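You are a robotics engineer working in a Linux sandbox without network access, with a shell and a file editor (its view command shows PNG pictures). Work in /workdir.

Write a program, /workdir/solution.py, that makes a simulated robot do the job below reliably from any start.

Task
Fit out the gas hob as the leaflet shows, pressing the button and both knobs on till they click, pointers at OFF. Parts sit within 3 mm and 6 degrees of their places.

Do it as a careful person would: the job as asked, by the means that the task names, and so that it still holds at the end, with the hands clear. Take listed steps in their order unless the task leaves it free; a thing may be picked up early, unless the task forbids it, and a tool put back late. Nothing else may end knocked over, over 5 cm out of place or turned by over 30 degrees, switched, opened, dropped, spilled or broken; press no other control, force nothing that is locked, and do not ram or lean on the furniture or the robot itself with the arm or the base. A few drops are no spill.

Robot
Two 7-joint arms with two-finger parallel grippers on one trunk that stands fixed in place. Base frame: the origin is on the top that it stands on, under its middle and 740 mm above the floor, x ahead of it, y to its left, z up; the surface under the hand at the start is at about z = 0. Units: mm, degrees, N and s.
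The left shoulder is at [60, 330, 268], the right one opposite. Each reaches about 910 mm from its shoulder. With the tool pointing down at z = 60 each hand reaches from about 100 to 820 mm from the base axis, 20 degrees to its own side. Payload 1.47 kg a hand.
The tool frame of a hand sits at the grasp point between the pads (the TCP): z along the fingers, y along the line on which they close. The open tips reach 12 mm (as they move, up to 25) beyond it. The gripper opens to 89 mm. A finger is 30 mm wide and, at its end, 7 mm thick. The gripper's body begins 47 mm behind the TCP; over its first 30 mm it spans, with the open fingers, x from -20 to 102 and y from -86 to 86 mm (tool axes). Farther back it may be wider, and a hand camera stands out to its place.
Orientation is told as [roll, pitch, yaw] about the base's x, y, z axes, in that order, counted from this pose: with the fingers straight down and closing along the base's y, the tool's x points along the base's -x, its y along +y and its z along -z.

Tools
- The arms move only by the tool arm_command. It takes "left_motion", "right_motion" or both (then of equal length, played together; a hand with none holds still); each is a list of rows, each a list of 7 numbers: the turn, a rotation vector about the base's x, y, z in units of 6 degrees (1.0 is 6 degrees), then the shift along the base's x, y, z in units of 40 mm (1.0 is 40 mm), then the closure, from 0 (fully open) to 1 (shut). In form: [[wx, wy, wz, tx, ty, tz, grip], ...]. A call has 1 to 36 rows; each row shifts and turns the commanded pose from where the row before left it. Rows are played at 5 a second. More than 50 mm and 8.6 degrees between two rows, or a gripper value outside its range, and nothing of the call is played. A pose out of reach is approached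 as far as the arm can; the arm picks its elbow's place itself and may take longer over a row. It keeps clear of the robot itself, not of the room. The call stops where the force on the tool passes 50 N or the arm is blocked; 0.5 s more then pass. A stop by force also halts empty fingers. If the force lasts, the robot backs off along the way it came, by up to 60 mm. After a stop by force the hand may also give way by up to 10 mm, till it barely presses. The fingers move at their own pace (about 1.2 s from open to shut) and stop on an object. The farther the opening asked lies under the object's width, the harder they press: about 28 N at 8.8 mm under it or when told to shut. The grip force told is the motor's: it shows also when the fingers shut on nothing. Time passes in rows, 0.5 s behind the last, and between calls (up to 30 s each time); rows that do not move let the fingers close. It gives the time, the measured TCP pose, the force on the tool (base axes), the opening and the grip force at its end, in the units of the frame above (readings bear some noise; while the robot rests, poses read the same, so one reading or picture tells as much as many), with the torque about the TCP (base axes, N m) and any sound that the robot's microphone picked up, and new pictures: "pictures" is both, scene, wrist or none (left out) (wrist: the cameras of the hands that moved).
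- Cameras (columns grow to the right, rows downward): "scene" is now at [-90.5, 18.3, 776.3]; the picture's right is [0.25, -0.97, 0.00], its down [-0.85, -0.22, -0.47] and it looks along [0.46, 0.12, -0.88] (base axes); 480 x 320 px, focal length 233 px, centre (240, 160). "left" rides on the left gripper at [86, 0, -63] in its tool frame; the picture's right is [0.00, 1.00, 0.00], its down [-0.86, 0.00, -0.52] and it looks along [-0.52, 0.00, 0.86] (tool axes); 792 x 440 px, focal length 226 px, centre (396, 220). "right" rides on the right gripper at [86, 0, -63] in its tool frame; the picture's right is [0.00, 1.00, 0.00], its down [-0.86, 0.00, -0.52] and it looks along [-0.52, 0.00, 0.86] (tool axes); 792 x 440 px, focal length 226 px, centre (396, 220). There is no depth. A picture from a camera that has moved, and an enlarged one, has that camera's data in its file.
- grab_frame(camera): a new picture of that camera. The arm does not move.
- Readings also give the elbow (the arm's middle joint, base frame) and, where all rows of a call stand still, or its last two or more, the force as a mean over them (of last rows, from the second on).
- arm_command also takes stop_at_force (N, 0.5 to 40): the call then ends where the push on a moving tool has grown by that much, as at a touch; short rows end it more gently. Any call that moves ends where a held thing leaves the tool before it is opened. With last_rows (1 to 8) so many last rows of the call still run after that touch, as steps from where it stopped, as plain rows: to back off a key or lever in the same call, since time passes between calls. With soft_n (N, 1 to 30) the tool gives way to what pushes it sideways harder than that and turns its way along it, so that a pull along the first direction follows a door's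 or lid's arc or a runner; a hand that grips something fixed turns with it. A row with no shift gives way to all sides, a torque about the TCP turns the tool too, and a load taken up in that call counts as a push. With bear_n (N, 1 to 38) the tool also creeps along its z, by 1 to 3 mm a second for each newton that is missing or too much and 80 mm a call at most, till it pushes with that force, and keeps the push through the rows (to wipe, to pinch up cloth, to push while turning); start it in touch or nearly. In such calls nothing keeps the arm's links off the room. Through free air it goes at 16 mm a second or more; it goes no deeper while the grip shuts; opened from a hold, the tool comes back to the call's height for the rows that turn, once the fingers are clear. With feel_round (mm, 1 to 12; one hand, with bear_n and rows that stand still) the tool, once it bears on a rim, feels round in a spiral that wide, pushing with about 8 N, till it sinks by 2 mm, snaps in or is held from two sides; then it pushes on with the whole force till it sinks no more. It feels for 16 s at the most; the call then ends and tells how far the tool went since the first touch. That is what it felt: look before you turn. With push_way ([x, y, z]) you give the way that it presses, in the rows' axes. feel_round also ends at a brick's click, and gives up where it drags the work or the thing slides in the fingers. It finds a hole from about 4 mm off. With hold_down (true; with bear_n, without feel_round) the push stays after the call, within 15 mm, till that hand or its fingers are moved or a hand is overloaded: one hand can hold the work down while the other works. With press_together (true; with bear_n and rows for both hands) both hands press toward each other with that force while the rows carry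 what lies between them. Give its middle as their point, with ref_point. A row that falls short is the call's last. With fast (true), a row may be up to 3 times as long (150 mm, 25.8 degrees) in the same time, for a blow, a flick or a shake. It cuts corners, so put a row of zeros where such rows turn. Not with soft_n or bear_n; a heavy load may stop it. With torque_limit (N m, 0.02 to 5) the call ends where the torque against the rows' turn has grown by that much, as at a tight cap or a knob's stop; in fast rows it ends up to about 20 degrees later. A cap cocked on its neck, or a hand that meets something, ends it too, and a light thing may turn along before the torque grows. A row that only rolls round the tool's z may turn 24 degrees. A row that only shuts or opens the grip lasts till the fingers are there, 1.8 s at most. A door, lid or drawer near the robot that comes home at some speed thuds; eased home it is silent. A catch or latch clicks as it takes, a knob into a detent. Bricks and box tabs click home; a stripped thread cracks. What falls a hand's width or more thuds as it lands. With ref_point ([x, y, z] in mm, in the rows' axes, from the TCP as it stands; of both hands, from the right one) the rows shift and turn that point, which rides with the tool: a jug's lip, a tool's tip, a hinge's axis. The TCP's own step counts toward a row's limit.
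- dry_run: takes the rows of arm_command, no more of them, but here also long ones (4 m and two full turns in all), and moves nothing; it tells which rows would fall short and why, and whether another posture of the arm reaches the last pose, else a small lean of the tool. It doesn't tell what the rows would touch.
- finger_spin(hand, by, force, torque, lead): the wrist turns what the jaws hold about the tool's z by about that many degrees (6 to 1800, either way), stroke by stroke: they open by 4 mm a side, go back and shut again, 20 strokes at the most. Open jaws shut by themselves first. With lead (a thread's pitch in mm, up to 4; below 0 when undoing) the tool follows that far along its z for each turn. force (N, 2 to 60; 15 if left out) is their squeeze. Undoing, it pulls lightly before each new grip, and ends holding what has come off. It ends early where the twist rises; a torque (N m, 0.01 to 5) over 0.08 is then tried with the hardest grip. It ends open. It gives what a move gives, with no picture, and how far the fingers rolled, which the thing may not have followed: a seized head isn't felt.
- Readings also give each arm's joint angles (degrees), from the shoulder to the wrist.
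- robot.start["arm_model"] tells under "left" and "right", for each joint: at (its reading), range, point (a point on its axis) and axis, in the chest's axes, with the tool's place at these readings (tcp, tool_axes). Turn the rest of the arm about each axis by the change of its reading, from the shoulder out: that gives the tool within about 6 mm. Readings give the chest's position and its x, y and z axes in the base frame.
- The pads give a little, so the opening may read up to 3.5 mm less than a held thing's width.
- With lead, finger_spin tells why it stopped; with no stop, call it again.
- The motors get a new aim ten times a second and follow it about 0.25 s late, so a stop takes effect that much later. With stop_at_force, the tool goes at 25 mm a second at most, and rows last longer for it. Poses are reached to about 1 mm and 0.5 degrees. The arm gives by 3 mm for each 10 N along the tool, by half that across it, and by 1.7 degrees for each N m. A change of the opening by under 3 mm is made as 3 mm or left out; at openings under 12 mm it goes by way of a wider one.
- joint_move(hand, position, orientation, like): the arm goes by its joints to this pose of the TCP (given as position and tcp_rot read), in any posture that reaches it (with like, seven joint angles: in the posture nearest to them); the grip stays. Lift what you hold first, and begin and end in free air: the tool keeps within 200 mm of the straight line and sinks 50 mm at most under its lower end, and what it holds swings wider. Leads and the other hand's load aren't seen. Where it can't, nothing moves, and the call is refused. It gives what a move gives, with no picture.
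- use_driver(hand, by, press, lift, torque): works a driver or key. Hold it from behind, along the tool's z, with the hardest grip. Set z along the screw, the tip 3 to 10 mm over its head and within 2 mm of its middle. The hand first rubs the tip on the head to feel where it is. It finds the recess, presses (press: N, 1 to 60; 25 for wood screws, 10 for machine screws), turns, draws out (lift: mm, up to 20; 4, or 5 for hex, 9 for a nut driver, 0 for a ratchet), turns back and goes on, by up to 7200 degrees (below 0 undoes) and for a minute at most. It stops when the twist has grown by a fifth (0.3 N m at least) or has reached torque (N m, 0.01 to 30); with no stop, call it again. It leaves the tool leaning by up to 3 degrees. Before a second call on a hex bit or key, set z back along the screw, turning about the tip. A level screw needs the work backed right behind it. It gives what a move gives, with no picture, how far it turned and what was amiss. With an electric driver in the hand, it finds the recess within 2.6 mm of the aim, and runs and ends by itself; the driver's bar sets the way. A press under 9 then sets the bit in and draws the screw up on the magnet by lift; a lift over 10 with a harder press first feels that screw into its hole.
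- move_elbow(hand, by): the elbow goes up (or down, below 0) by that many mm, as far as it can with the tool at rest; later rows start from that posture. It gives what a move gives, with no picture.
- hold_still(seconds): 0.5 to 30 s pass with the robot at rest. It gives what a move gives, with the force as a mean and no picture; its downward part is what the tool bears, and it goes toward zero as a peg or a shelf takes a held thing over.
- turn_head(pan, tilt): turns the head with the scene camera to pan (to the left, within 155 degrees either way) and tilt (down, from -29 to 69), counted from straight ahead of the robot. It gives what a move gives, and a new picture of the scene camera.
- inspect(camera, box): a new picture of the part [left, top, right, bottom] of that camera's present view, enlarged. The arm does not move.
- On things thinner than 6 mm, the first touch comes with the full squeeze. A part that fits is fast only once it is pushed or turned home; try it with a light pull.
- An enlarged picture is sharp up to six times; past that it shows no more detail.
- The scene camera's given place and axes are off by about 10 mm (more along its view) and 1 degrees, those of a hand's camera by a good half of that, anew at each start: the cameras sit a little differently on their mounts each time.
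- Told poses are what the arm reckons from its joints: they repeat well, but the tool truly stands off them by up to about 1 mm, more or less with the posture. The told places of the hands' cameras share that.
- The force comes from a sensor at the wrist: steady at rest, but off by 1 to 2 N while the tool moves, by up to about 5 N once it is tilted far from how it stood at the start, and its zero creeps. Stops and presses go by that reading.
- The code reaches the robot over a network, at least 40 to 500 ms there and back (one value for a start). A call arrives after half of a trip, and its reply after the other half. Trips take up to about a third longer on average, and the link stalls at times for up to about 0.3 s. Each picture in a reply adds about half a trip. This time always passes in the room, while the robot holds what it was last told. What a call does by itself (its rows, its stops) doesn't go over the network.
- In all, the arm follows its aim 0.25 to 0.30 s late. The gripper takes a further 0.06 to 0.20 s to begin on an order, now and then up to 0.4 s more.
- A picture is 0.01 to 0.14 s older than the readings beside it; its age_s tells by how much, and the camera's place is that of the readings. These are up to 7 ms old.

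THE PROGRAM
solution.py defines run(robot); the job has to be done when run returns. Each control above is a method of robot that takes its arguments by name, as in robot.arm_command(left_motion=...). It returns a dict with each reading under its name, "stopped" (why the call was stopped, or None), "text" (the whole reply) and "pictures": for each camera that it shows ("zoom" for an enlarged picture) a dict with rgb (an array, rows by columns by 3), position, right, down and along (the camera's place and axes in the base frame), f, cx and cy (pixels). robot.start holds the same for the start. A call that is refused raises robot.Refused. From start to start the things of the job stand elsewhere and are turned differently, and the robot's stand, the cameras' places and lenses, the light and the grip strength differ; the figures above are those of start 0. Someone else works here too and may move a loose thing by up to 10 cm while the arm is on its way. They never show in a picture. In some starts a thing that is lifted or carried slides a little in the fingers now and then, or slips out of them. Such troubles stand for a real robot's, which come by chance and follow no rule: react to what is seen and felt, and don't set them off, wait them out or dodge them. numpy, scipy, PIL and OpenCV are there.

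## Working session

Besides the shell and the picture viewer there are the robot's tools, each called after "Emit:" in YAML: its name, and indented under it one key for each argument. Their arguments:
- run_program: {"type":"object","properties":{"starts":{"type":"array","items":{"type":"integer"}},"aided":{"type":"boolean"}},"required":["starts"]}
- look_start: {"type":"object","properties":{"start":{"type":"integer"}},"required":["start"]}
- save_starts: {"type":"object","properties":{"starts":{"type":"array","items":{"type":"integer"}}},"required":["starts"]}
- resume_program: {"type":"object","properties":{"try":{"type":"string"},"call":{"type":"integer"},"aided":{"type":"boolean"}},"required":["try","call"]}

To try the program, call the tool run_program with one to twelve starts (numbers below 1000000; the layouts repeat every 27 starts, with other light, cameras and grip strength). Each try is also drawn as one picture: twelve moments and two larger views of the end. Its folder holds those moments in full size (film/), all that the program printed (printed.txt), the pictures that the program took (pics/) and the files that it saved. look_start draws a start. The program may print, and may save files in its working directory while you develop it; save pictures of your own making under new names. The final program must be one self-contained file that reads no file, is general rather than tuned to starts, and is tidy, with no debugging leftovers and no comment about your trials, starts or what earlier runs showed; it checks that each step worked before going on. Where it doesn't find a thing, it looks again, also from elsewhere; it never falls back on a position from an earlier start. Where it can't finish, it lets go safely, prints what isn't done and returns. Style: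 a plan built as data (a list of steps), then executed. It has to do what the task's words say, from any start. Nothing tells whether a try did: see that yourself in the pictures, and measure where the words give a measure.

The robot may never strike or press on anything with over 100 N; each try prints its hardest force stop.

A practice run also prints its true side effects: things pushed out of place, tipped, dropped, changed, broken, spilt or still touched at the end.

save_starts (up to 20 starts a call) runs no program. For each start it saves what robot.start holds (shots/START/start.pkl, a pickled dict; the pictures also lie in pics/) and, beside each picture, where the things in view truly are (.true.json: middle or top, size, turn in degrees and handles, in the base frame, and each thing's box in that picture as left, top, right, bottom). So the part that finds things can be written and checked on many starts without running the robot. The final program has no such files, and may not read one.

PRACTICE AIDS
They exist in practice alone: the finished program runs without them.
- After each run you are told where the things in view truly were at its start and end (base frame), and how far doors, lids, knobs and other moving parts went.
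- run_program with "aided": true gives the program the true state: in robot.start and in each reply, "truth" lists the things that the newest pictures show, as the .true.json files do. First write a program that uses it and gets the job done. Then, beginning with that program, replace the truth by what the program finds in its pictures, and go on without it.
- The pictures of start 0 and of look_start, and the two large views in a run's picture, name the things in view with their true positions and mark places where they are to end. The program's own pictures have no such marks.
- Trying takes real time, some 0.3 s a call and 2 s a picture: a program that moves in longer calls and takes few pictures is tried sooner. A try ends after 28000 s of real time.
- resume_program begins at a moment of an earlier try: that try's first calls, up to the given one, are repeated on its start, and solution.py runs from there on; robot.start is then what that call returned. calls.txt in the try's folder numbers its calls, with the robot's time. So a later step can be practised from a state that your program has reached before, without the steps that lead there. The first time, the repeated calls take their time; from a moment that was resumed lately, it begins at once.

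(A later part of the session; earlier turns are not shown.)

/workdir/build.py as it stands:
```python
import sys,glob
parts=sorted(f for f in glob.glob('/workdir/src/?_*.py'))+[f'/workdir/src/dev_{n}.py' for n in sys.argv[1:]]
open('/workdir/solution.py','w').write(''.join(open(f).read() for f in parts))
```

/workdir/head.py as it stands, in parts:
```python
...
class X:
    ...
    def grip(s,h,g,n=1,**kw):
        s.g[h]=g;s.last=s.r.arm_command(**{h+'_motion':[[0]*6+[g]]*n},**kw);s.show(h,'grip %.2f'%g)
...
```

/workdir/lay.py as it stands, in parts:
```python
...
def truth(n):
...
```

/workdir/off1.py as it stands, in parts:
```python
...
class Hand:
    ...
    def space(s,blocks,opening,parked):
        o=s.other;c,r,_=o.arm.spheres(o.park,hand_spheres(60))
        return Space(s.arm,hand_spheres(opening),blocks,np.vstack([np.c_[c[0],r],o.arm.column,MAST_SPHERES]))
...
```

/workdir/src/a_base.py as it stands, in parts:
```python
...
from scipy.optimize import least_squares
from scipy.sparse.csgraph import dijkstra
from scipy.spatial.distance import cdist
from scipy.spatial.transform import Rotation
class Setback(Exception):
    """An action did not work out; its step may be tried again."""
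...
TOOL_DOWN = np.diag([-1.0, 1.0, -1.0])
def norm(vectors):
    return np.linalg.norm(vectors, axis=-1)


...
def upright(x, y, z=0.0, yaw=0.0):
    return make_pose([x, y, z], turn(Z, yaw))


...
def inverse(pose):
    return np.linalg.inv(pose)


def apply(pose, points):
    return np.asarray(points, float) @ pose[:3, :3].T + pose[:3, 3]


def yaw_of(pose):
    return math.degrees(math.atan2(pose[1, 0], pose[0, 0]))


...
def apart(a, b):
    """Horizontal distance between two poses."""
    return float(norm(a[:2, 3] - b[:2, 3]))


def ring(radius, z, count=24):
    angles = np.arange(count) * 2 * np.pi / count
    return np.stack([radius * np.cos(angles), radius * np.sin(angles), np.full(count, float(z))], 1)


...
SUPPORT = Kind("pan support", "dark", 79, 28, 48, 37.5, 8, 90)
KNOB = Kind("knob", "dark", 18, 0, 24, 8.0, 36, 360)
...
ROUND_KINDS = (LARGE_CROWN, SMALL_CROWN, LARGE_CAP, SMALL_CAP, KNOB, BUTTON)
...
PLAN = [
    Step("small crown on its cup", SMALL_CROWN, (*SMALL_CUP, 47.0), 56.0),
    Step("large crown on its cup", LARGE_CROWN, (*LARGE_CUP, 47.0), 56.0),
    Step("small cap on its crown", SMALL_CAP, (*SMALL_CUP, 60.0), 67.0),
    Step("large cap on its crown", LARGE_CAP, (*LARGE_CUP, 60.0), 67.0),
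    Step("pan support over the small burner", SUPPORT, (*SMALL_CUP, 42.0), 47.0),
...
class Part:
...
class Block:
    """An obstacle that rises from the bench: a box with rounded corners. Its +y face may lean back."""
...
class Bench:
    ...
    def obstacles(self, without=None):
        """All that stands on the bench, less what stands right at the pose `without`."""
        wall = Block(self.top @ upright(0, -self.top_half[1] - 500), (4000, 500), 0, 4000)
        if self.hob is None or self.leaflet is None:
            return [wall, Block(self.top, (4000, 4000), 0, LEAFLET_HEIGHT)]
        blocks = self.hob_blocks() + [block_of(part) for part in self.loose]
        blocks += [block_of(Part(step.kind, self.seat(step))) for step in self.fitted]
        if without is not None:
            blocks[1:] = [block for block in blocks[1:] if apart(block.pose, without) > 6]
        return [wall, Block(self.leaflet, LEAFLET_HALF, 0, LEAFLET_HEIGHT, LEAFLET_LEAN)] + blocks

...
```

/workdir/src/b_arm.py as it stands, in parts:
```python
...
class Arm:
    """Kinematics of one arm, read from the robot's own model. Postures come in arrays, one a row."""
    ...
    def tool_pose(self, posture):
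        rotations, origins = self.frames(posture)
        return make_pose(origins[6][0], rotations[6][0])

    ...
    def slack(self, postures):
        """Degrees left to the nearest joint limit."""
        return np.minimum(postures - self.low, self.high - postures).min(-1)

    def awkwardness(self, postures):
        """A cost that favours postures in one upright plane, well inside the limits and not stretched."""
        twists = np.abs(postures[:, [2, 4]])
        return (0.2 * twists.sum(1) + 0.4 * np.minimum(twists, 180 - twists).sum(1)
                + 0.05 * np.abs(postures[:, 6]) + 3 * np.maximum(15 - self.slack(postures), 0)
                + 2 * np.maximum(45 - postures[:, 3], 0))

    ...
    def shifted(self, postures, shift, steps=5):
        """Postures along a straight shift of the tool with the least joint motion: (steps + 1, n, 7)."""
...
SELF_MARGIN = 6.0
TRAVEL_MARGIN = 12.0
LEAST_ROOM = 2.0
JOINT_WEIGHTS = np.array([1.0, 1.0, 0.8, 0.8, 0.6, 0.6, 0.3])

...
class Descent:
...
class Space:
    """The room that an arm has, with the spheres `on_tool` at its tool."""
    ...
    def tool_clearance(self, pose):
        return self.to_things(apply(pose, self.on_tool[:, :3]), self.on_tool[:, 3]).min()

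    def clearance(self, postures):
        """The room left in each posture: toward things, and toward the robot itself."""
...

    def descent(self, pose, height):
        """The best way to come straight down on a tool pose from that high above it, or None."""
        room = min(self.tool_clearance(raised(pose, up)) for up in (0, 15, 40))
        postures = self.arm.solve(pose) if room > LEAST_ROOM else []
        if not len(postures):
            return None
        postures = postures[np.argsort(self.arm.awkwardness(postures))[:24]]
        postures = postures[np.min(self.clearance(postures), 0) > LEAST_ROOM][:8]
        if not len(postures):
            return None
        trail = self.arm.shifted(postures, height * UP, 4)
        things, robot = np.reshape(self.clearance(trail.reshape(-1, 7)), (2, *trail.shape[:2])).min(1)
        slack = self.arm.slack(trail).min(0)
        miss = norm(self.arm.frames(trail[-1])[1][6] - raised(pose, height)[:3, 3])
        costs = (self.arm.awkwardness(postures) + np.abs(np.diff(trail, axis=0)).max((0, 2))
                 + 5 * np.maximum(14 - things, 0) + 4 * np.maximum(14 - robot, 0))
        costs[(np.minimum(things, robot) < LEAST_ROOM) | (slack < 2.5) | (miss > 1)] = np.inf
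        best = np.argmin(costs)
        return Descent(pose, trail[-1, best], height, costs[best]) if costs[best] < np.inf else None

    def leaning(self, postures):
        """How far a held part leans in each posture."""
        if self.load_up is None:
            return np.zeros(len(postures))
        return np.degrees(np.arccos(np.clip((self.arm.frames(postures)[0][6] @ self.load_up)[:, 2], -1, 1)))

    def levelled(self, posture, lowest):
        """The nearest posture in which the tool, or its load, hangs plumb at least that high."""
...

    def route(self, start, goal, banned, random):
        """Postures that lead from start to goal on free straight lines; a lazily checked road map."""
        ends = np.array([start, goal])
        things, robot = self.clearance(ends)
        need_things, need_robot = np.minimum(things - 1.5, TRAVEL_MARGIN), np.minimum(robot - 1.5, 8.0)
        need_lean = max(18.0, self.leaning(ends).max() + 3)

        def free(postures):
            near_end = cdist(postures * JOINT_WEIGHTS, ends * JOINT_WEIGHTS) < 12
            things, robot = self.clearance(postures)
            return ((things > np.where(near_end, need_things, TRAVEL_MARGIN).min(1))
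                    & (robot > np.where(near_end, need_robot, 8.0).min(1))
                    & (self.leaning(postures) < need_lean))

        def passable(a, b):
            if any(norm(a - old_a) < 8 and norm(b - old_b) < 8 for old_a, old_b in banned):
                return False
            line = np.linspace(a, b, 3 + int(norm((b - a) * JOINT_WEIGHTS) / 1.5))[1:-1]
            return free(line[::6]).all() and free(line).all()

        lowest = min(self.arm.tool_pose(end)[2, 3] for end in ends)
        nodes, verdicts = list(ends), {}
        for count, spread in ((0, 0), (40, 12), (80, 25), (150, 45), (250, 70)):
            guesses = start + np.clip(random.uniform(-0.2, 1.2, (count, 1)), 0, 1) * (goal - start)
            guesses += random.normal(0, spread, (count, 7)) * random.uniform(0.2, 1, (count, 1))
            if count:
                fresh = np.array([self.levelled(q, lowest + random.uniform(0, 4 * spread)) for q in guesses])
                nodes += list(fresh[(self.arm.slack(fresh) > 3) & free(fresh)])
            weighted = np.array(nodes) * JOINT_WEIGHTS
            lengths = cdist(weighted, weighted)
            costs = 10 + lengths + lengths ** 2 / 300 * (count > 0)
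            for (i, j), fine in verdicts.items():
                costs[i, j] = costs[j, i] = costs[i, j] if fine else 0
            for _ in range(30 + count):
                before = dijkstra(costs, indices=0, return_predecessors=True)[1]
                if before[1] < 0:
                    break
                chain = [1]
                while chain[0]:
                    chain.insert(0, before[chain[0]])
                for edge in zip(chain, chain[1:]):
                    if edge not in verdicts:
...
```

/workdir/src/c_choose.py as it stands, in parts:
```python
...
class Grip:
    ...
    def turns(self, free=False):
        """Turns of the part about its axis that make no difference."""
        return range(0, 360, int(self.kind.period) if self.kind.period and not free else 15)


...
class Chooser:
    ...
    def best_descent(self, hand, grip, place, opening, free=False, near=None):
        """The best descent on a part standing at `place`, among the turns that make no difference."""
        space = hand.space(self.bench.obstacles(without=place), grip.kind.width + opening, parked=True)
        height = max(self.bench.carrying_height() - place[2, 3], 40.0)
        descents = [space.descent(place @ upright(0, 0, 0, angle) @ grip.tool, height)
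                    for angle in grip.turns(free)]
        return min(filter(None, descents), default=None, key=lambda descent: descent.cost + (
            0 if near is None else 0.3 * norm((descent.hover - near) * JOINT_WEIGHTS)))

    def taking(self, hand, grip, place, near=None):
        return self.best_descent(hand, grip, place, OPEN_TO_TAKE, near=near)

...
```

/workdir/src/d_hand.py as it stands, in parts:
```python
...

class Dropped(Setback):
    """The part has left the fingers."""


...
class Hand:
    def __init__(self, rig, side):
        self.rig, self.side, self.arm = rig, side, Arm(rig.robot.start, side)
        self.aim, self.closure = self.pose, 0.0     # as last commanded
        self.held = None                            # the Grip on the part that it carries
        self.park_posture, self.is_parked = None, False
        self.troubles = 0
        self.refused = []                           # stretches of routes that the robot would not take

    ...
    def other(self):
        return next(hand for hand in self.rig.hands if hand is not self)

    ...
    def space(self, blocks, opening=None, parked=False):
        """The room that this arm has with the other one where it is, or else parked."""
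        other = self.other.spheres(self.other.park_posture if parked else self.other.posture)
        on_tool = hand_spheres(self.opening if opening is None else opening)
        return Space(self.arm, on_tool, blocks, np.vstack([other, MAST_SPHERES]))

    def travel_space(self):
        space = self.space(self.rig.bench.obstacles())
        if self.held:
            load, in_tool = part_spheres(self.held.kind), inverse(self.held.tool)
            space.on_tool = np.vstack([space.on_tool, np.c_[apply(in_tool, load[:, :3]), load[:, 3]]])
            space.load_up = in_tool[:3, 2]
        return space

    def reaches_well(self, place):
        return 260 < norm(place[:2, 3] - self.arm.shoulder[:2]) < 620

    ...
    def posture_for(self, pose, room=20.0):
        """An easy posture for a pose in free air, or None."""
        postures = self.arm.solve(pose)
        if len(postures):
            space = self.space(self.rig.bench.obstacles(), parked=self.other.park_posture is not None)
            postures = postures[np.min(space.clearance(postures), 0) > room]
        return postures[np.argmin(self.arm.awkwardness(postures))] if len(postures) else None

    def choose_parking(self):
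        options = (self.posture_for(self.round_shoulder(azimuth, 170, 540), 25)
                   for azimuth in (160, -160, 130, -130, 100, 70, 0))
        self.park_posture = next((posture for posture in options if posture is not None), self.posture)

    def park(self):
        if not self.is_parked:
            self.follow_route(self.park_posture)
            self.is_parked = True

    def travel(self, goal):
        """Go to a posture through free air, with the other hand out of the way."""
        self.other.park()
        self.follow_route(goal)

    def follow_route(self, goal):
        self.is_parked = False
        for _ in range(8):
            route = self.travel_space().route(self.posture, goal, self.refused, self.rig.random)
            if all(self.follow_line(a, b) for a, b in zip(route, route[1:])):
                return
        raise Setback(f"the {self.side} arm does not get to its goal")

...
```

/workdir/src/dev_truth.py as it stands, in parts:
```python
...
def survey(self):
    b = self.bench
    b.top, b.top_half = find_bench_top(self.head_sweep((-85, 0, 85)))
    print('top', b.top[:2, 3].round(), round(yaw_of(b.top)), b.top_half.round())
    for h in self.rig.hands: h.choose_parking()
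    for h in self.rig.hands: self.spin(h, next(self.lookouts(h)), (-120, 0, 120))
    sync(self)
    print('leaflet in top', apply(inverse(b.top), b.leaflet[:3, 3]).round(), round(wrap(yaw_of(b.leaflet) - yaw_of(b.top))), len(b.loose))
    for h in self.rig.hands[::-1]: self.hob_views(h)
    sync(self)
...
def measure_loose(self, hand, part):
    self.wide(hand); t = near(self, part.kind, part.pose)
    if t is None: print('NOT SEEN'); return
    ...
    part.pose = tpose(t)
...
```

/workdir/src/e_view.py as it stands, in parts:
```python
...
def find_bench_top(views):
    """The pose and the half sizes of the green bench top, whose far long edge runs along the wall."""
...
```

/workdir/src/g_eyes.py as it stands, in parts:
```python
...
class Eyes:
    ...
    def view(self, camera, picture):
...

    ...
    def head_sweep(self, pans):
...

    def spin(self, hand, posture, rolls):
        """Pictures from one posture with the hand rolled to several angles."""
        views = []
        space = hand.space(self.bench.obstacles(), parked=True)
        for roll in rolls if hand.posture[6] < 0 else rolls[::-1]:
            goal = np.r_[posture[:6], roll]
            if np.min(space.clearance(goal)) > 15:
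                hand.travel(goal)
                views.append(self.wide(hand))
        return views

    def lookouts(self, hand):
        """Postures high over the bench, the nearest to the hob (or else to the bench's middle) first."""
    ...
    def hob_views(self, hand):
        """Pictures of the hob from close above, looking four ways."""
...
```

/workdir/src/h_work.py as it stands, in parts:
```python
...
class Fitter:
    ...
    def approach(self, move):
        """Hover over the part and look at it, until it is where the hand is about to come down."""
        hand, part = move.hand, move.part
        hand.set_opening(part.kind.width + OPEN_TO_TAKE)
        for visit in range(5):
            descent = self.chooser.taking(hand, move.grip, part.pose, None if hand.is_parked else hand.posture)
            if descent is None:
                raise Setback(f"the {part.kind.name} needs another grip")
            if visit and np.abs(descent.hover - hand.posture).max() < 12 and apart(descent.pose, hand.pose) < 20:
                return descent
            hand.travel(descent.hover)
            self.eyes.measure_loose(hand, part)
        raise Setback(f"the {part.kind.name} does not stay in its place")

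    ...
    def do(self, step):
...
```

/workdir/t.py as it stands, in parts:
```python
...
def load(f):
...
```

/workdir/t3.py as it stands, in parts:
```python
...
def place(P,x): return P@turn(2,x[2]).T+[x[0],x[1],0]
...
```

```bash
cd /workdir && python3 - <<'E'
s=open('src/b_arm.py').read()
s=s.replace('''    def descent(self, pose, height):''','''    def descent(self, pose, height, near=None):''')
s=s.replace('''        postures = postures[np.argsort(self.arm.awkwardness(postures))[:24]]
''','''
        def effort(candidates):
            detour = 0 if near is None else 0.3 * norm((candidates - near) * JOINT_WEIGHTS)
            return self.arm.awkwardness(candidates) + detour

        postures = postures[np.argsort(effort(postures))[:24]]
''')
s=s.replace("costs = (self.arm.awkwardness(postures) + np.abs","costs = (effort(postures) + np.abs")
s=s.replace('''        need_lean = max(18.0, self.leaning(ends).max() + 3)
''','')
s=s.replace("< need_lean))","< most_lean))")
s=s.replace('''        nodes, verdicts = list(ends), {}
        for count, spread in ((0, 0), (40, 12), (80, 25), (150, 45), (250, 70)):
''','''        nodes, verdicts = list(ends), {}
        for count, spread, most_lean in ((0, 0, 18), (40, 12, 18), (80, 25, 30), (150, 45, 50), (250, 70, 90)):
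''')
s=s.replace('''            for (i, j), fine in verdicts.items():
                costs[i, j] = costs[j, i] = costs[i, j] if fine else 0
''','''            verdicts = {edge: fine for edge, fine in verdicts.items() if fine}
''')
open('src/b_arm.py','w').write(s)
s=open('src/c_choose.py').read()
s=s.replace('''@ grip.tool, height)
                    for angle in grip.turns(free)]
        return min(filter(None, descents), default=None, key=lambda descent: descent.cost + (
            0 if near is None else 0.3 * norm((descent.hover - near) * JOINT_WEIGHTS)))''','''@ grip.tool, height, near)
                    for angle in grip.turns(free)]
        return min(filter(None, descents), default=None, key=lambda descent: descent.cost)''')
open('src/c_choose.py','w').write(s)
s=open('src/h_work.py').read()
a=s.index('        for visit in range(5):');b=s.index('        raise Setback(f"the {part.kind.name} does not stay')
s=s[:a]+'''        for _ in range(5):
            descent = self.chooser.taking(hand, move.grip, part.pose, None if hand.is_parked else hand.posture)
            if descent is None:
                raise Setback(f"the {part.kind.name} needs another grip")
            hand.travel(descent.hover)
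            tool = inverse(part.pose) @ descent.pose
            self.eyes.measure_loose(hand, part)
            pose = part.pose @ tool
            room = hand.space(self.bench.obstacles(without=part.pose)).tool_clearance(pose)
            if apart(pose, descent.pose) < 12 and angle_between(pose, descent.pose) < 10 and room > LEAST_ROOM:
                return Descent(pose, descent.hover, descent.height, descent.cost)
'''+s[b:]
open('src/h_work.py','w').write(s)
s=open('src/a_base.py').read()
s=s.replace('''def ring(''','''def angle_between(a, b):
    return math.degrees(Rotation.from_matrix(a[:3, :3] @ b[:3, :3].T).magnitude())


def ring(''')
open('src/a_base.py','w').write(s)
s=open('src/dev_truth.py').read()
s=s.replace("self.head_sweep((-85, 0, 85)))","self.head_sweep((-85, 85, 15)))")
open('src/dev_truth.py','w').write(s)
E
cat > off2.py <<'E'
import sys,pickle,time,glob,copy
exec(''.join(open(f).read() for f in sorted(glob.glob('src/?_*.py'))))
from lay import truth
K={k.name:k for k in ROUND_KINDS+(SUPPORT,)};K['hob knob']=KNOB
class Mock:
    class Refused(Exception):pass
    def __init__(s,n):
        s.start=pickle.load(open(f'shots/{n}/start.pkl','rb'));s.r=dict(s.start);s.arm={h:Arm(s.start,h) for h in('left','right')};s.w=0;s.hops=0;s.t=0
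    def set(s,h,q):
        T=s.arm[h].tool_pose(q);s.r=dict(s.r,stopped=None,heard='snap');s.r[h+'_joint angles']=q;s.r[h+'_position']=T[:3,3];s.r[h+'_tcp_rot']=Rotation.from_matrix(T[:3,:3]@TOOL_DOWN).as_euler('xyz',degrees=True);return s.r
    def joint_move(s,hand,position,orientation,like):
        s.hops+=1;s.t+=1+np.abs(np.array(like)-s.r[hand+'_joint angles']).max()/45;return s.set(hand,np.array(like))
    def arm_command(s,left_motion=None,right_motion=None,**k):
        h='left' if left_motion else 'right';M=np.array(left_motion or right_motion);q=np.array(s.r[h+'_joint angles']);s.t+=.6+len(M)/5
        d=M[:,3:6].sum(0)*40
        if k.get('stop_at_force') and d[2]<-9:d[2]+=6 if -25<d[2] else 0
        q=s.arm[h].shifted(q,d)[-1,0];r=s.set(h,q);r[h+'_grip_width']=max((1-M[-1,6])*88.7,s.w);return r
def go(n):
    m=Mock(n);f=Fitter(m);b=f.bench;e=f.eyes;B=Bench()
    for t in truth(n):
        c=t['centre']
        if t['name']=='gas hob':B.hob=upright(*c[:2],0,t['yaw'])
        elif t['name']=='gas hob leaflet':B.leaflet=upright(*c[:2],0,t['yaw']+180)
        else:B.loose.append(Part(K[t['name']],upright(*c[:2],0,t['yaw'])))
    b.top=B.leaflet@upright(0,302);b.top_half=np.array([797,417.])
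    for k in('wide','measure_loose','measure_held','measure_hob','check_seated','make_sure_of'):setattr(e,k,lambda *a:None)
    t0=time.time();out=[]
    for h in f.rig.hands:h.choose_parking()
    out.append([h.park_posture[0].round() for h in f.rig.hands])
    for h in f.rig.hands:out.append(len(e.spin(h,next(e.lookouts(h)),(-120,0,120))))
    b.hob,b.leaflet,b.loose=B.hob,B.leaflet,B.loose
    for h in f.rig.hands[::-1]:out.append(len(e.hob_views(h)))
    out.append(f'h{m.hops}')
    for step in PLAN:
        if not any(p.kind is step.kind for p in b.loose):b.fitted[step]=1;continue
        m.w=step.kind.width;h0=m.hops
        try:f.do(step)
        except Setback as x:out.append('FAIL '+step.label);break
        out.append(m.hops-h0)
    real(n,*out,f'sim {m.t:.0f} cpu {time.time()-t0:.0f}',flush=True)
real=print
def print(*a):
    if a[0] not in('left','felt','pressed'):real('    ',*a)
for n in map(int,sys.argv[1:]):
    try:go(n)
    except Setback as x:real(n,'SURVEY FAIL',x)
E
export OMP_NUM_THREADS=1 OPENBLAS_NUM_THREADS=1; (python3 off2.py $(seq 0 13) > v/o1.txt 2>&1 &  python3 off2.py $(seq 14 26) > v/o2.txt 2>&1; wait); cat v/o1.txt v/o2.txt | sed 's/np.float64//g'
```

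```text
0 [(-160.0), (-160.0)] 3 3 4 4 h35 2 6 4 3 4 4 3 6 14 sim 338 cpu 19
1 [(-160.0), (-160.0)] 3 3 4 4 h36 2 10 9 4 11 3 13 2 sim 338 cpu 14
2 [(-160.0), (-160.0)] 3 3 4 4 h36 10 10 3 2 4 6 3 8 3 sim 349 cpu 17
3 [(-160.0), (-160.0)] 3 3 4 4 h38 3 14 3 3 9 3 8 2 sim 327 cpu 15
4 [(-160.0), (-160.0)] 3 3 2 4 h38 8 3 3 3 5 5 3 2 6 sim 317 cpu 18
5 [(-160.0), (-160.0)] 3 3 4 4 h39 11 8 3 5 4 3 4 10 2 sim 350 cpu 14
6 [(-160.0), (-160.0)] 3 3 4 4 h40 5 3 6 5 4 5 3 2 12 sim 389 cpu 25
7 SURVEY FAIL no free route for the arm
8 [(-160.0), (-160.0)] 3 3 4 4 h37 4 3 3 4 4 5 3 10 2 sim 331 cpu 13
9 [(-160.0), (-160.0)] 3 3 4 4 h40 8 2 4 3 4 3 3 4 2 sim 318 cpu 14
     pan support over the large burner: no free route for the arm
10 [(-160.0), (-160.0)] 3 3 2 4 h35 11 3 5 3 5 FAIL pan support over the large burner sim 209 cpu 10
     spark button: no free route for the arm
     spark button: no free route for the arm
11 [(-160.0), (-160.0)] 3 3 4 4 h40 15 10 8 7 3 6 5 4 12 sim 397 cpu 32
12 [(-160.0), (-160.0)] 3 3 4 4 h36 5 4 10 10 4 5 9 5 2 sim 366 cpu 17
13 [(-160.0), (-160.0)] 3 3 4 4 h37 2 4 16 9 3 5 3 2 sim 331 cpu 16
14 [(-160.0), (-160.0)] 3 3 4 4 h38 4 3 9 11 4 3 4 4 2 sim 349 cpu 18
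15 [(-160.0), (-160.0)] 3 3 4 4 h39 2 2 4 4 3 2 2 sim 267 cpu 11
16 [(-160.0), (-160.0)] 3 3 4 4 h39 3 2 14 12 4 3 3 4 12 sim 393 cpu 24
     large cap on its crown: no free route for the arm
     spark button: no free route for the arm
     spark button: no free route for the arm
     spark button: no free route for the arm
     spark button: no free route for the arm
     spark button: no free route for the arm
     spark button: no free route for the arm
     spark button: no free route for the arm
     spark button: no free route for the arm
17 [(-160.0), (-160.0)] 3 3 4 4 h40 2 3 12 14 3 4 3 2 5 sim 333 cpu 54
18 [(-160.0), (-160.0)] 3 3 4 4 h36 11 10 4 5 5 3 3 6 4 sim 345 cpu 15
19 SURVEY FAIL no free route for the arm
20 [(-160.0), (-160.0)] 3 3 4 4 h38 3 3 15 9 3 4 3 2 2 sim 336 cpu 14
21 SURVEY FAIL no free route for the arm
22 [(-160.0), (-160.0)] 3 3 4 4 h36 3 9 4 4 5 2 2 2 sim 299 cpu 14
23 [(-160.0), (-160.0)] 3 3 4 4 h37 11 9 4 3 4 5 3 4 4 sim 348 cpu 14
     front knob, pointer at OFF: no free route for the arm
     front knob, pointer at OFF: no free route for the arm
24 [(-160.0), (-160.0)] 3 3 4 4 h40 6 4 7 2 4 3 3 12 2 sim 341 cpu 28
25 [(-160.0), (-160.0)] 3 3 3 4 h40 4 4 2 6 4 4 3 2 4 sim 333 cpu 15
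26 SURVEY FAIL no free route for the arm
```

```bash
cd /workdir && cat > off2d.py <<'E'
src=open('off2.py').read()
a,b=src.split('real=print')
exec(a)
_r=Space.route;F=[]
def route(s,start,goal,*x):
    try:return _r(s,start,goal,*x)
    except Setback:
        real('   from',start.round().astype(int),'to',goal.round().astype(int),np.round(s.clearance(np.array([start,goal]))).tolist(),s.arm.tool_pose(start)[:3,3].round(),s.arm.tool_pose(goal)[:3,3].round());raise
Space.route=route
exec('real=print'+b)
E
export OMP_NUM_THREADS=1 OPENBLAS_NUM_THREADS=1; (python3 off2d.py 7 10 11 19 21 > v/o1.txt 2>&1 &  python3 off2d.py 26 24 17 > v/o2.txt 2>&1; wait); cat v/o1.txt v/o2.txt | sed 's/np.float64//g' | grep -v 'no free route for the arm$' | uniq
```

```text
   from [-160  -39    0   95    0  125    0] to [58 40  0 63  0 78 49] [[124.0, 200.0], [189.0, 78.0]] [-100.  388.  540.] [ 408. -225.  215.]
   from [ 24  18   0 103   0  59 169] to [-52 -29   0 153   0  56  44] [[-85.0, 31.0], [252.0, 112.0]] [561. 103. 174.] [250. 571. 174.]
10 [(-160.0), (-160.0)] 3 3 2 4 h35 11 3 5 3 5 FAIL pan support over the large burner sim 209 cpu 10
   from [-160  -39    0   95    0  125    0] to [ 80   3   0 128   0  49  -5] [[85.0, 151.0], [189.0, 68.0]] [-100. -388.  540.] [135. 116. 143.]
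11 [(-160.0), (-160.0)] 3 3 4 4 h40 15 10 8 7 3 6 5 4 12 sim 397 cpu 28
   from [  47    8    4   90   -1   82 -128] to [-135  -40   -9   94   -7  126   15] [[0.0, 54.0], [192.0, 162.0]] [385.  74. 334.] [-100. -388.  540.]
   from [-160  -39    0   94    0  125    0] to [ 54  50   0  45   0  85 139] [[165.0, 220.0], [189.0, 120.0]] [-100.  388.  540.] [ 462. -222.  215.]
   from [ 52  34   0  73   0  74 -49] to [-160  -39    0   95    0  125    0] [[149.0, 103.0], [142.0, 188.0]] [453. 165. 215.] [-100. -388.  540.]
   from [-160  -39    0   94    0  125    0] to [ 82  13   0 116   0  52  30] [[132.0, 171.0], [188.0, 28.0]] [-100. -388.  540.] [130. 173. 144.]
   from [-160  -39    0   94    0  125    0] to [ 82  13   0 116   0  52  15] [[132.0, 169.0], [188.0, 28.0]] [-100. -388.  540.] [130. 173. 144.]
24 [(-160.0), (-160.0)] 3 3 4 4 h40 6 4 7 2 4 3 3 12 2 sim 341 cpu 26
   from [ 61  42   0  73   0  65 -41] to [-160  -39    0   94    0  125    0] [[35.0, 166.0], [77.0, 188.0]] [382. 239. 132.] [-100. -388.  540.]
   from [-160  -39    0   94    0  125    0] to [ 52   5  41 127  -4  49 -14] [[166.0, 224.0], [188.0, 26.0]] [-100. -388.  540.] [ 45. 126. 143.]
   from [-160  -39    0   94    0  125    0] to [-128   -5 -139  127   -4   49  -14] [[166.0, 224.0], [188.0, 26.0]] [-100. -388.  540.] [ 45. 126. 143.]
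17 [(-160.0), (-160.0)] 3 3 4 4 h40 2 3 12 14 3 4 3 2 5 sim 333 cpu 46
```

```bash
cd /workdir && python3 - <<'E'
s=open('src/b_arm.py').read()
a=s.index('            guesses = start + np.clip');b=s.index('            weighted = np.array(nodes)')
s=s[:a]+'''            if count:
                fresh = start + np.clip(random.uniform(-0.2, 1.2, (count, 1)), 0, 1) * (goal - start)
                fresh += random.normal(0, spread, (count, 7)) * random.uniform(0.2, 1, (count, 1))
                for i in range(0, count, 2 if self.load_up is None else 1):
                    fresh[i] = self.levelled(fresh[i], lowest + random.uniform(0, 4 * spread))
                nodes += list(fresh[(self.arm.slack(fresh) > 3) & free(fresh)])
'''+s[b:]
s=s.replace("((0, 0, 18), (40, 12, 18), (80, 25, 30), (150, 45, 50), (250, 70, 90))","ROAD_MAPS")
s=s.replace('''JOINT_WEIGHTS = np''','''# Ever wider searches for a route: postures added, their spread, and how far a held part may lean.
ROAD_MAPS = ((0, 0, 18), (40, 12, 18), (80, 25, 30), (150, 40, 50), (300, 60, 90))
JOINT_WEIGHTS = np''')
open('src/b_arm.py','w').write(s)
s=open('src/d_hand.py').read()
a=s.index('    def choose_parking');b=s.index('    def park(self)')
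s=s[:a]+s[b:]
s=s.replace("        self.park_posture, self.is_parked = None, False\n","        self.is_parked = False\n")
s=s.replace("self.other.park_posture if parked","PARKED if parked").replace("self.follow_route(self.park_posture)","self.follow_route(PARKED)")
s=s.replace("parked=self.other.park_posture is not None","parked=True")
s=s.replace('''class Dropped(''','''PARKED = np.array([-100.0, -15, 0, 40, 0, -25, 0])      # upright over its own base, clear of all


class Dropped(''')
open('src/d_hand.py','w').write(s)
s=open('src/a_base.py').read()
s=s.replace('''        wall = Block(self.top @ upright(0, -self.top_half[1] - 500), (4000, 500), 0, 4000)
''','''        length, depth = self.top_half
        room = [Block(self.top @ upright(0, -depth - 500), (4000, 500), 0, 4000)]
        room += [Block(self.top @ upright(side * (length + 900), 0), (500, 4000), 0, 4000) for side in (1, -1)]
''')
s=s.replace("return [wall, Block(self.top, (4000","return room + [Block(self.top, (4000").replace("return [wall, Block(self.leaflet","return room + [Block(self.leaflet")
open('src/a_base.py','w').write(s)
s=open('src/dev_truth.py').read()
s=s.replace("    for h in self.rig.hands: h.choose_parking()\n","")
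open('src/dev_truth.py','w').write(s)
s=open('off2.py').read()
s=s.replace("b.top=B.leaflet@upright(0,302);b.top_half=np.array([797,417.])","b.top,b.top_half=find_bench_top([e.view(k,p) for k,p in m.start['pictures'].items()])")
s=s.replace("    for h in f.rig.hands:h.choose_parking()\n    out.append([h.park_posture[0].round() for h in f.rig.hands])\n","    out+=[round(yaw_of(b.top)),b.top_half.round(),[round(apply(inverse(b.top),h.arm.shoulder)[1]+b.top_half[1]) for h in f.rig.hands]]\n")
open('off2.py','w').write(s)
E
export OMP_NUM_THREADS=1 OPENBLAS_NUM_THREADS=1; (python3 off2d.py $(seq 0 13) > v/o1.txt 2>&1 &  python3 off2d.py $(seq 14 26) > v/o2.txt 2>&1; wait); cat v/o1.txt v/o2.txt | sed 's/np.float64//g' | uniq
```

```text
0 92 [808. 422.] [714, 743] 3 3 4 4 h28 2 6 4 3 4 4 3 6 2 sim 302 cpu 16
1 92 [807. 414.] [719, 741] 3 3 4 4 h27 2 8 9 4 8 3 11 2 sim 308 cpu 14
2 96 [805. 429.] [705, 774] 3 3 4 4 h28 8 9 3 2 4 6 3 8 3 sim 329 cpu 15
3 93 [793. 422.] [715, 749] 3 3 4 4 h30 3 12 2 3 7 3 8 2 sim 302 cpu 15
4 51 [807. 434.] [722, 306] 3 3 4 4 h33 8 3 3 3 4 5 3 10 13 sim 342 cpu 16
5 88 [822. 425.] [723, 705] 3 3 4 4 h30 9 10 3 5 4 3 4 9 2 sim 328 cpu 15
6 40 [804. 424.] [798, 291] 3 3 4 4 h34 5 3 7 5 4 5 3 2 12 sim 380 cpu 23
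   from [-100  -15    0   40    0  -25    0] to [58 40  0 63  0 78 49] [[186.0, 235.0], [193.0, 167.0]] [  65.  304. 1155.] [ 408. -225.  215.]
7 SURVEY FAIL no free route for the arm
8 90 [806. 448.] [759, 753] 3 3 4 4 h29 4 3 3 4 4 6 3 8 2 sim 312 cpu 13
9 46 [796. 419.] [787, 331] 3 3 4 4 h33 8 2 4 3 4 3 3 4 2 sim 307 cpu 13
10 94 [795. 432.] [700, 750] 3 3 4 4 h29 12 3 5 3 8 4 4 2 8 sim 324 cpu 14
11 41 [797. 424.] [728, 234] 3 3 4 4 h35 11 8 8 7 3 7 5 9 3 sim 374 cpu 23
12 85 [801. 427.] [734, 681] 3 3 4 4 h30 5 4 9 8 7 3 8 5 2 sim 349 cpu 18
13 88 [812. 430.] [750, 729] 3 3 4 4 h29 2 4 14 8 4 5 3 2 sim 310 cpu 16
14 92 [785. 429.] [680, 701] 3 3 4 4 h29 4 3 8 11 4 3 4 4 2 sim 328 cpu 17
15 93 [796. 417.] [699, 738] 3 3 4 4 h30 2 2 4 4 3 2 2 sim 250 cpu 11
   from [  81   17   10  118  -12   35 -151] to [ 167   45  -66   98 -142  -57   32] [[215.0, 267.0], [13.0, 20.0]] [ 61. 226. 122.] [-164.   75.  122.]
     small cap on its crown: no free route for the arm
16 39 [799. 428.] [783, 270] 3 3 4 4 h34 3 2 FAIL small cap on its crown sim 142 cpu 10
17 43 [732. 411.] [753, 270] 3 3 4 4 h34 2 3 10 11 3 4 3 2 11 sim 346 cpu 17
18 86 [794. 433.] [765, 715] 3 3 4 4 h29 9 8 4 5 5 3 3 6 4 sim 322 cpu 15
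19 39 [807. 427.] [761, 245] 3 3 2 4 h32 4 4 8 3 3 5 6 8 sim 287 cpu 14
20 84 [802. 421.] [737, 665] 3 3 4 4 h31 3 3 11 10 3 4 3 2 2 sim 315 cpu 17
   from [-100  -15    0   40    0  -25    0] to [ 54  50   0  45   0  85 139] [[188.0, 211.0], [192.0, 200.0]] [  65.  304. 1155.] [ 462. -222.  215.]
21 SURVEY FAIL no free route for the arm
22 97 [791. 422.] [710, 795] 3 3 4 4 h30 3 9 4 4 5 2 2 2 sim 288 cpu 13
23 87 [796. 426.] [748, 712] 3 3 4 4 h30 8 10 4 3 4 6 3 4 4 sim 331 cpu 14
24 43 [787. 417.] [773, 294] 3 3 4 4 h34 6 4 9 8 4 3 3 10 2 sim 340 cpu 19
25 44 [790. 427.] [801, 326] 3 3 4 4 h33 4 4 2 6 4 4 3 2 4 sim 325 cpu 14
26 41 [743. 424.] [759, 261] 3 3 2 4 h32 4 6 5 3 4 6 4 8 8 sim 340 cpu 17
```

```bash
cd /workdir && python3 - <<'E'
s=open('src/b_arm.py').read()
a=s.index('    def route(self')
s=s[:a]+'''
class RouteSearch:
    """Grows a tree of free straight joint moves from both ends of a route until the two trees meet."""

    def __init__(self, space, start, goal, refused):
        self.space, self.ends, self.refused = space, np.array([start, goal]), refused
        self.end_room = np.minimum(np.array(space.clearance(self.ends)) - 1.5, TRAVEL_ROOM[:, None])
        self.most_lean = 18.0

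    def free(self, postures):
        """Near an end of the route, as little room will do as that end has."""
        near_end = cdist(postures * JOINT_WEIGHTS, self.ends * JOINT_WEIGHTS) < 12
        needed = np.where(near_end, self.end_room[:, None], TRAVEL_ROOM[:, None, None]).min(2)
        return ((self.space.clearance(postures) > needed).all(0)
                & (self.space.leaning(postures) < self.most_lean))

    def advance(self, start, end):
        """The share of a straight move that is free."""
        if any(min(norm(start - a) + norm(end - b), norm(start - b) + norm(end - a)) < 25
               for a, b in self.refused):
            return 0.0
        shares = np.linspace(0, 1, 2 + int(norm((end - start) * JOINT_WEIGHTS) / 1.5))
        for first in range(1, len(shares), 20):
            free = self.free(start + shares[first:first + 20, None] * (end - start))
            if not free.all():
                return shares[max(first + np.argmin(free) - 4, 0)]
        return 1.0

    def grow(self, tree, toward):
        """Extend a tree, kept as a list of chains from its root. Gives the chain that got there, if any."""
        chain = min(tree, key=lambda chain: norm((chain[-1] - toward) * JOINT_WEIGHTS))
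        share = self.advance(chain[-1], toward)
        if share > 0:
            tree.append(chain + [chain[-1] + share * (toward - chain[-1])])
        return tree[-1] if share == 1 else None

    def straightened(self, route):
        kept = [0]
        while kept[-1] < len(route) - 1:
            kept.append(next(i for i in range(len(route) - 1, kept[-1], -1)
                             if i == kept[-1] + 1 or self.advance(route[kept[-1]], route[i]) == 1))
        return [route[i] for i in kept]

    def run(self, random):
        start, goal = self.ends
        if self.advance(start, goal) == 1:
            return [start, goal]
        lowest = min(self.space.arm.tool_pose(end)[2, 3] for end in self.ends)
        trees = [[start]], [[goal]]
        for attempt in range(900):
            spread, self.most_lean = min(6 + attempt / 4, 70), 18 + max(attempt - 60, 0) / 4
            guess = start + random.uniform(0, 1) * (goal - start) + random.normal(0, spread, 7)
            if attempt % 2 or self.space.load_up is not None:
                guess = self.space.levelled(guess, lowest + random.uniform(0, 5 * spread))
            if self.space.arm.slack(guess) < 3 or not self.free(guess[None])[0]:
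                continue
            side = random.integers(2)
            self.grow(trees[side], guess)
            if self.grow(trees[1 - side], trees[side][-1][-1]):
                return self.straightened(trees[0][-1] + trees[1][-1][-2::-1])
        raise Setback("no free route for the arm")


'''
s=s.replace("TRAVEL_MARGIN = 12.0\n","TRAVEL_ROOM = np.array([12.0, 8.0])     # toward things, and toward the robot itself\n")
a=s.index('# Ever wider searches');b=s.index('JOINT_WEIGHTS = np')
s=s[:a]+s[b:]
open('src/b_arm.py','w').write(s)
s=open('src/a_base.py').read()
s=s.replace("from scipy.sparse.csgraph import dijkstra\n","")
open('src/a_base.py','w').write(s)
s=open('src/d_hand.py').read()
s=s.replace("self.travel_space().route(self.posture, goal, self.refused, self.rig.random)","RouteSearch(self.travel_space(), self.posture, goal, self.refused).run(self.rig.random)")
s=s.replace("        return 260 < norm(place[:2, 3] - self.arm.shoulder[:2]) < 620","        return 260 < norm(place[:2, 3] - self.arm.shoulder[:2]) < 620 and place[0, 3] > 100")
open('src/d_hand.py','w').write(s)
s=open('off2d.py').read()
s=s.replace('_r=Space.route','_r=RouteSearch.run').replace('def route(s,start,goal,*x):','def route(S,*x):\n    s=S.space;start,goal=S.ends').replace('_r(s,start,goal,*x)','_r(S,*x)').replace('Space.route=','RouteSearch.run=')
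open('off2d.py','w').write(s)
E
export OMP_NUM_THREADS=1 OPENBLAS_NUM_THREADS=1; (python3 off2d.py $(seq 0 13) > v/o1.txt 2>&1 &  python3 off2d.py $(seq 14 26) > v/o2.txt 2>&1; wait); cat v/o1.txt v/o2.txt | sed 's/np.float64//g' | uniq | sed 's/\[[^]]*\] \[[^]]*\] 3 3//'
```

```text
0 92  4 4 h28 2 7 4 3 4 4 3 6 2 sim 303 cpu 15
1 92  4 4 h27 2 8 9 4 9 3 15 2 sim 319 cpu 13
2 96  4 4 h28 8 9 3 2 4 5 3 8 3 sim 328 cpu 15
3 93  4 4 h30 3 12 2 3 7 3 8 2 sim 302 cpu 14
4 51  4 4 h34 8 3 3 3 4 6 3 10 18 sim 356 cpu 14
5 88  4 4 h30 9 9 3 5 4 3 4 17 2 sim 346 cpu 14
6 40  4 4 h32 5 3 11 5 4 5 3 2 15 sim 392 cpu 22
7 139  4 2 h31 10 2 4 4 5 4 3 2 2 sim 308 cpu 11
8 90  4 4 h29 4 3 3 4 4 5 3 8 2 sim 312 cpu 13
9 46  4 4 h31 9 2 4 3 5 3 3 4 2 sim 308 cpu 12
10 94  4 4 h28 10 3 5 3 8 4 4 2 8 sim 321 cpu 13
11 41  4 4 h32 12 9 14 7 3 8 5 10 3 sim 391 cpu 15
12 85  4 4 h30 5 4 9 8 7 3 12 5 2 sim 355 cpu 18
13 88  4 4 h29 2 4 18 8 3 5 3 2 sim 317 cpu 15
14 92  4 4 h29 4 3 8 9 4 3 4 4 2 sim 327 cpu 16
15 93  4 4 h30 2 2 4 4 3 2 2 sim 250 cpu 11
16 39  4 4 h32 3 2 12 11 4 3 3 4 8 sim 367 cpu 19
17 43  4 4 h32 2 3 9 11 3 5 3 2 12 sim 348 cpu 14
18 86  4 4 h29 9 7 4 5 5 3 3 11 4 sim 330 cpu 13
19 39  2 4 h32 4 4 8 3 3 5 6 14 sim 302 cpu 13
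20 84  4 4 h29 3 3 12 9 3 4 3 2 2 sim 314 cpu 15
21 136  4 4 h30 10 13 2 3 4 4 3 9 8 sim 346 cpu 14
22 97  4 4 h31 3 9 4 4 5 2 2 2 sim 291 cpu 13
23 87  4 4 h30 8 9 4 3 4 5 3 4 4 sim 328 cpu 14
24 43  4 4 h32 7 4 7 8 4 3 3 9 2 sim 337 cpu 13
25 44  4 4 h32 4 4 2 6 4 4 3 2 4 sim 324 cpu 12
26 41  2 4 h31 4 6 5 3 4 6 4 13 8 sim 350 cpu 15
```

```bash
cd /workdir && python3 build.py truth log
```

```text
(no output)
```

Emit:
run_program:
  starts: [0,6,7,11]
  aided: true

```text
start 0: the program ran to its end; ended at 471 s after 279 calls; force stops 0; side effects: none; picture: runs/017_start0/film.png
truly, at the start (base frame, mm): gas hob middle [306.0, 206.0, 33.0], turned -89.0 degrees; large burner crown middle [173.0, 491.0, 10.0], turned -77.0 degrees; large burner cap middle [315.0, 646.0, 8.0], turned 74.0 degrees; pan support middle [492.0, 572.0, 24.0], turned 42.0 degrees; small burner crown middle [127.0, -104.0, 10.0], turned 141.0 degrees; small burner cap middle [113.0, -200.0, 8.0], turned -56.0 degrees; pan support middle [399.0, -222.0, 24.0], turned 4.0 degrees; hob knob middle [393.0, -72.0, 12.0], turned 6.0 degrees; spark button middle [234.0, -216.0, 9.0], turned 167.0 degrees; gas hob leaflet middle [661.0, 216.0, 133.0], turned -90.0 degrees
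truly, at the end (base frame, mm): gas hob middle [306.0, 206.0, 33.0], turned -89.0 degrees; large burner crown middle [305.0, 341.0, 57.0], turned 121.0 degrees; large burner cap middle [304.0, 341.0, 68.0], turned 16.0 degrees; pan support middle [304.0, 341.0, 66.0], turned 1.0 degrees; small burner crown middle [307.0, 164.0, 57.0], turned -134.0 degrees; small burner cap middle [307.0, 164.0, 68.0], turned -29.0 degrees; pan support middle [307.0, 164.0, 66.0], turned 91.0 degrees; hob knob middle [306.0, 23.0, 56.0], turned -88.0 degrees; hob knob middle [380.0, 24.0, 56.0], turned -89.0 degrees; spark button middle [234.0, 22.0, 53.0], turned -180.0 degrees

start 6: the program ran to its end; ended at 205 s after 127 calls; force stops 0; side effects: hob cap small is still touched; picture: runs/017_start6/film.png
truly, at the start (base frame, mm): gas hob middle [523.0, 310.0, 33.0], turned -141.0 degrees; large burner crown middle [335.0, 415.0, 10.0], turned -88.0 degrees; large burner cap middle [722.0, 611.0, 8.0], turned 86.0 degrees; pan support middle [934.0, 402.0, 24.0], turned 137.0 degrees; small burner crown middle [124.0, 127.0, 10.0], turned 108.0 degrees; small burner cap middle [249.0, 324.0, 8.0], turned -118.0 degrees; pan support middle [250.0, -69.0, 24.0], turned -60.0 degrees; hob knob middle [733.0, 274.0, 12.0], turned 137.0 degrees; hob knob middle [266.0, 191.0, 12.0], turned 77.0 degrees; spark button middle [149.0, 356.0, 9.0], turned -70.0 degrees; gas hob leaflet middle [747.0, 76.0, 133.0], turned -139.0 degrees
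truly, at the end (base frame, mm): gas hob middle [523.0, 310.0, 33.0], turned -141.0 degrees; large burner crown middle [628.0, 395.0, 57.0], turned 129.0 degrees; pan support middle [934.0, 402.0, 24.0], turned 137.0 degrees; small burner crown middle [492.0, 284.0, 57.0], turned 158.0 degrees; small burner cap middle [496.0, 413.0, 106.0], turned -109.0 degrees; pan support middle [250.0, -69.0, 24.0], turned -60.0 degrees; hob knob middle [733.0, 274.0, 12.0], turned 137.0 degrees; hob knob middle [266.0, 191.0, 12.0], turned 77.0 degrees; spark button middle [149.0, 356.0, 9.0], turned -70.0 degrees; gas hob leaflet middle [747.0, 76.0, 133.0], turned -139.0 degrees

start 7: the program ran to its end; ended at 390 s after 246 calls; force stops 0; side effects: none; picture: runs/017_start7/film.png
truly, at the start (base frame, mm): gas hob middle [469.0, -329.0, 33.0], turned 53.0 degrees; large burner crown middle [304.0, -223.0, 10.0], turned -137.0 degrees; large burner cap middle [121.0, -51.0, 8.0], turned 107.0 degrees; pan support middle [343.0, 177.0, 24.0], turned 164.0 degrees; small burner crown middle [655.0, -658.0, 10.0], turned 2.0 degrees; small burner cap middle [725.0, -501.0, 8.0], turned -78.0 degrees; pan support middle [832.0, -328.0, 24.0], turned -31.0 degrees; hob knob middle [236.0, -80.0, 12.0], turned 66.0 degrees; hob knob middle [594.0, -476.0, 12.0], turned -122.0 degrees; spark button middle [635.0, -439.0, 9.0], turned -13.0 degrees; gas hob leaflet middle [676.0, -2.0, 133.0], turned -40.0 degrees
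truly, at the end (base frame, mm): gas hob middle [469.0, -329.0, 33.0], turned 53.0 degrees; large burner crown middle [388.0, -437.0, 57.0], turned -173.0 degrees; large burner cap middle [388.0, -437.0, 68.0], turned 68.0 degrees; pan support middle [495.0, -296.0, 66.0], turned 143.0 degrees; small burner crown middle [496.0, -296.0, 57.0], turned -7.0 degrees; small burner cap middle [495.0, -295.0, 68.0], turned -81.0 degrees; pan support middle [388.0, -436.0, 66.0], turned -127.0 degrees; hob knob middle [524.0, -140.0, 56.0], turned 52.0 degrees; hob knob middle [582.0, -185.0, 56.0], turned 53.0 degrees; spark button middle [639.0, -229.0, 53.0], turned 5.0 degrees; gas hob leaflet middle [676.0, -2.0, 133.0], turned -40.0 degrees

start 11: the program ran to its end; ended at 554 s after 363 calls; force stops 0; side effects: none; picture: runs/017_start11/film.png
truly, at the start (base frame, mm): gas hob middle [377.0, 312.0, 33.0], turned -47.0 degrees; large burner crown middle [458.0, 503.0, 10.0], turned -51.0 degrees; large burner cap middle [792.0, 646.0, 8.0], turned -130.0 degrees; pan support middle [886.0, 430.0, 24.0], turned -31.0 degrees; small burner crown middle [44.0, 162.0, 10.0], turned 135.0 degrees; small burner cap middle [152.0, 246.0, 8.0], turned 163.0 degrees; pan support middle [315.0, -1.0, 24.0], turned -132.0 degrees; hob knob middle [540.0, 609.0, 12.0], turned -66.0 degrees; hob knob middle [239.0, 212.0, 12.0], turned -79.0 degrees; spark button middle [135.0, 116.0, 9.0], turned -50.0 degrees; gas hob leaflet middle [694.0, 112.0, 133.0], turned -137.0 degrees
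truly, at the end (base frame, mm): gas hob middle [377.0, 312.0, 33.0], turned -47.0 degrees; large burner cap middle [285.0, 411.0, 68.0], turned -136.0 degrees; pan support middle [285.0, 411.0, 66.0], turned 133.0 degrees; small burner crown middle [405.0, 281.0, 57.0], turned 28.0 degrees; small burner cap middle [152.0, 246.0, 8.0], turned 163.0 degrees; pan support middle [405.0, 281.0, 66.0], turned -137.0 degrees; hob knob middle [554.0, 226.0, 56.0], turned -48.0 degrees; hob knob middle [500.0, 176.0, 56.0], turned -47.0 degrees; spark button middle [447.0, 127.0, 53.0], turned -92.0 degrees; gas hob leaflet middle [694.0, 112.0, 133.0], turned -137.0 degrees
```

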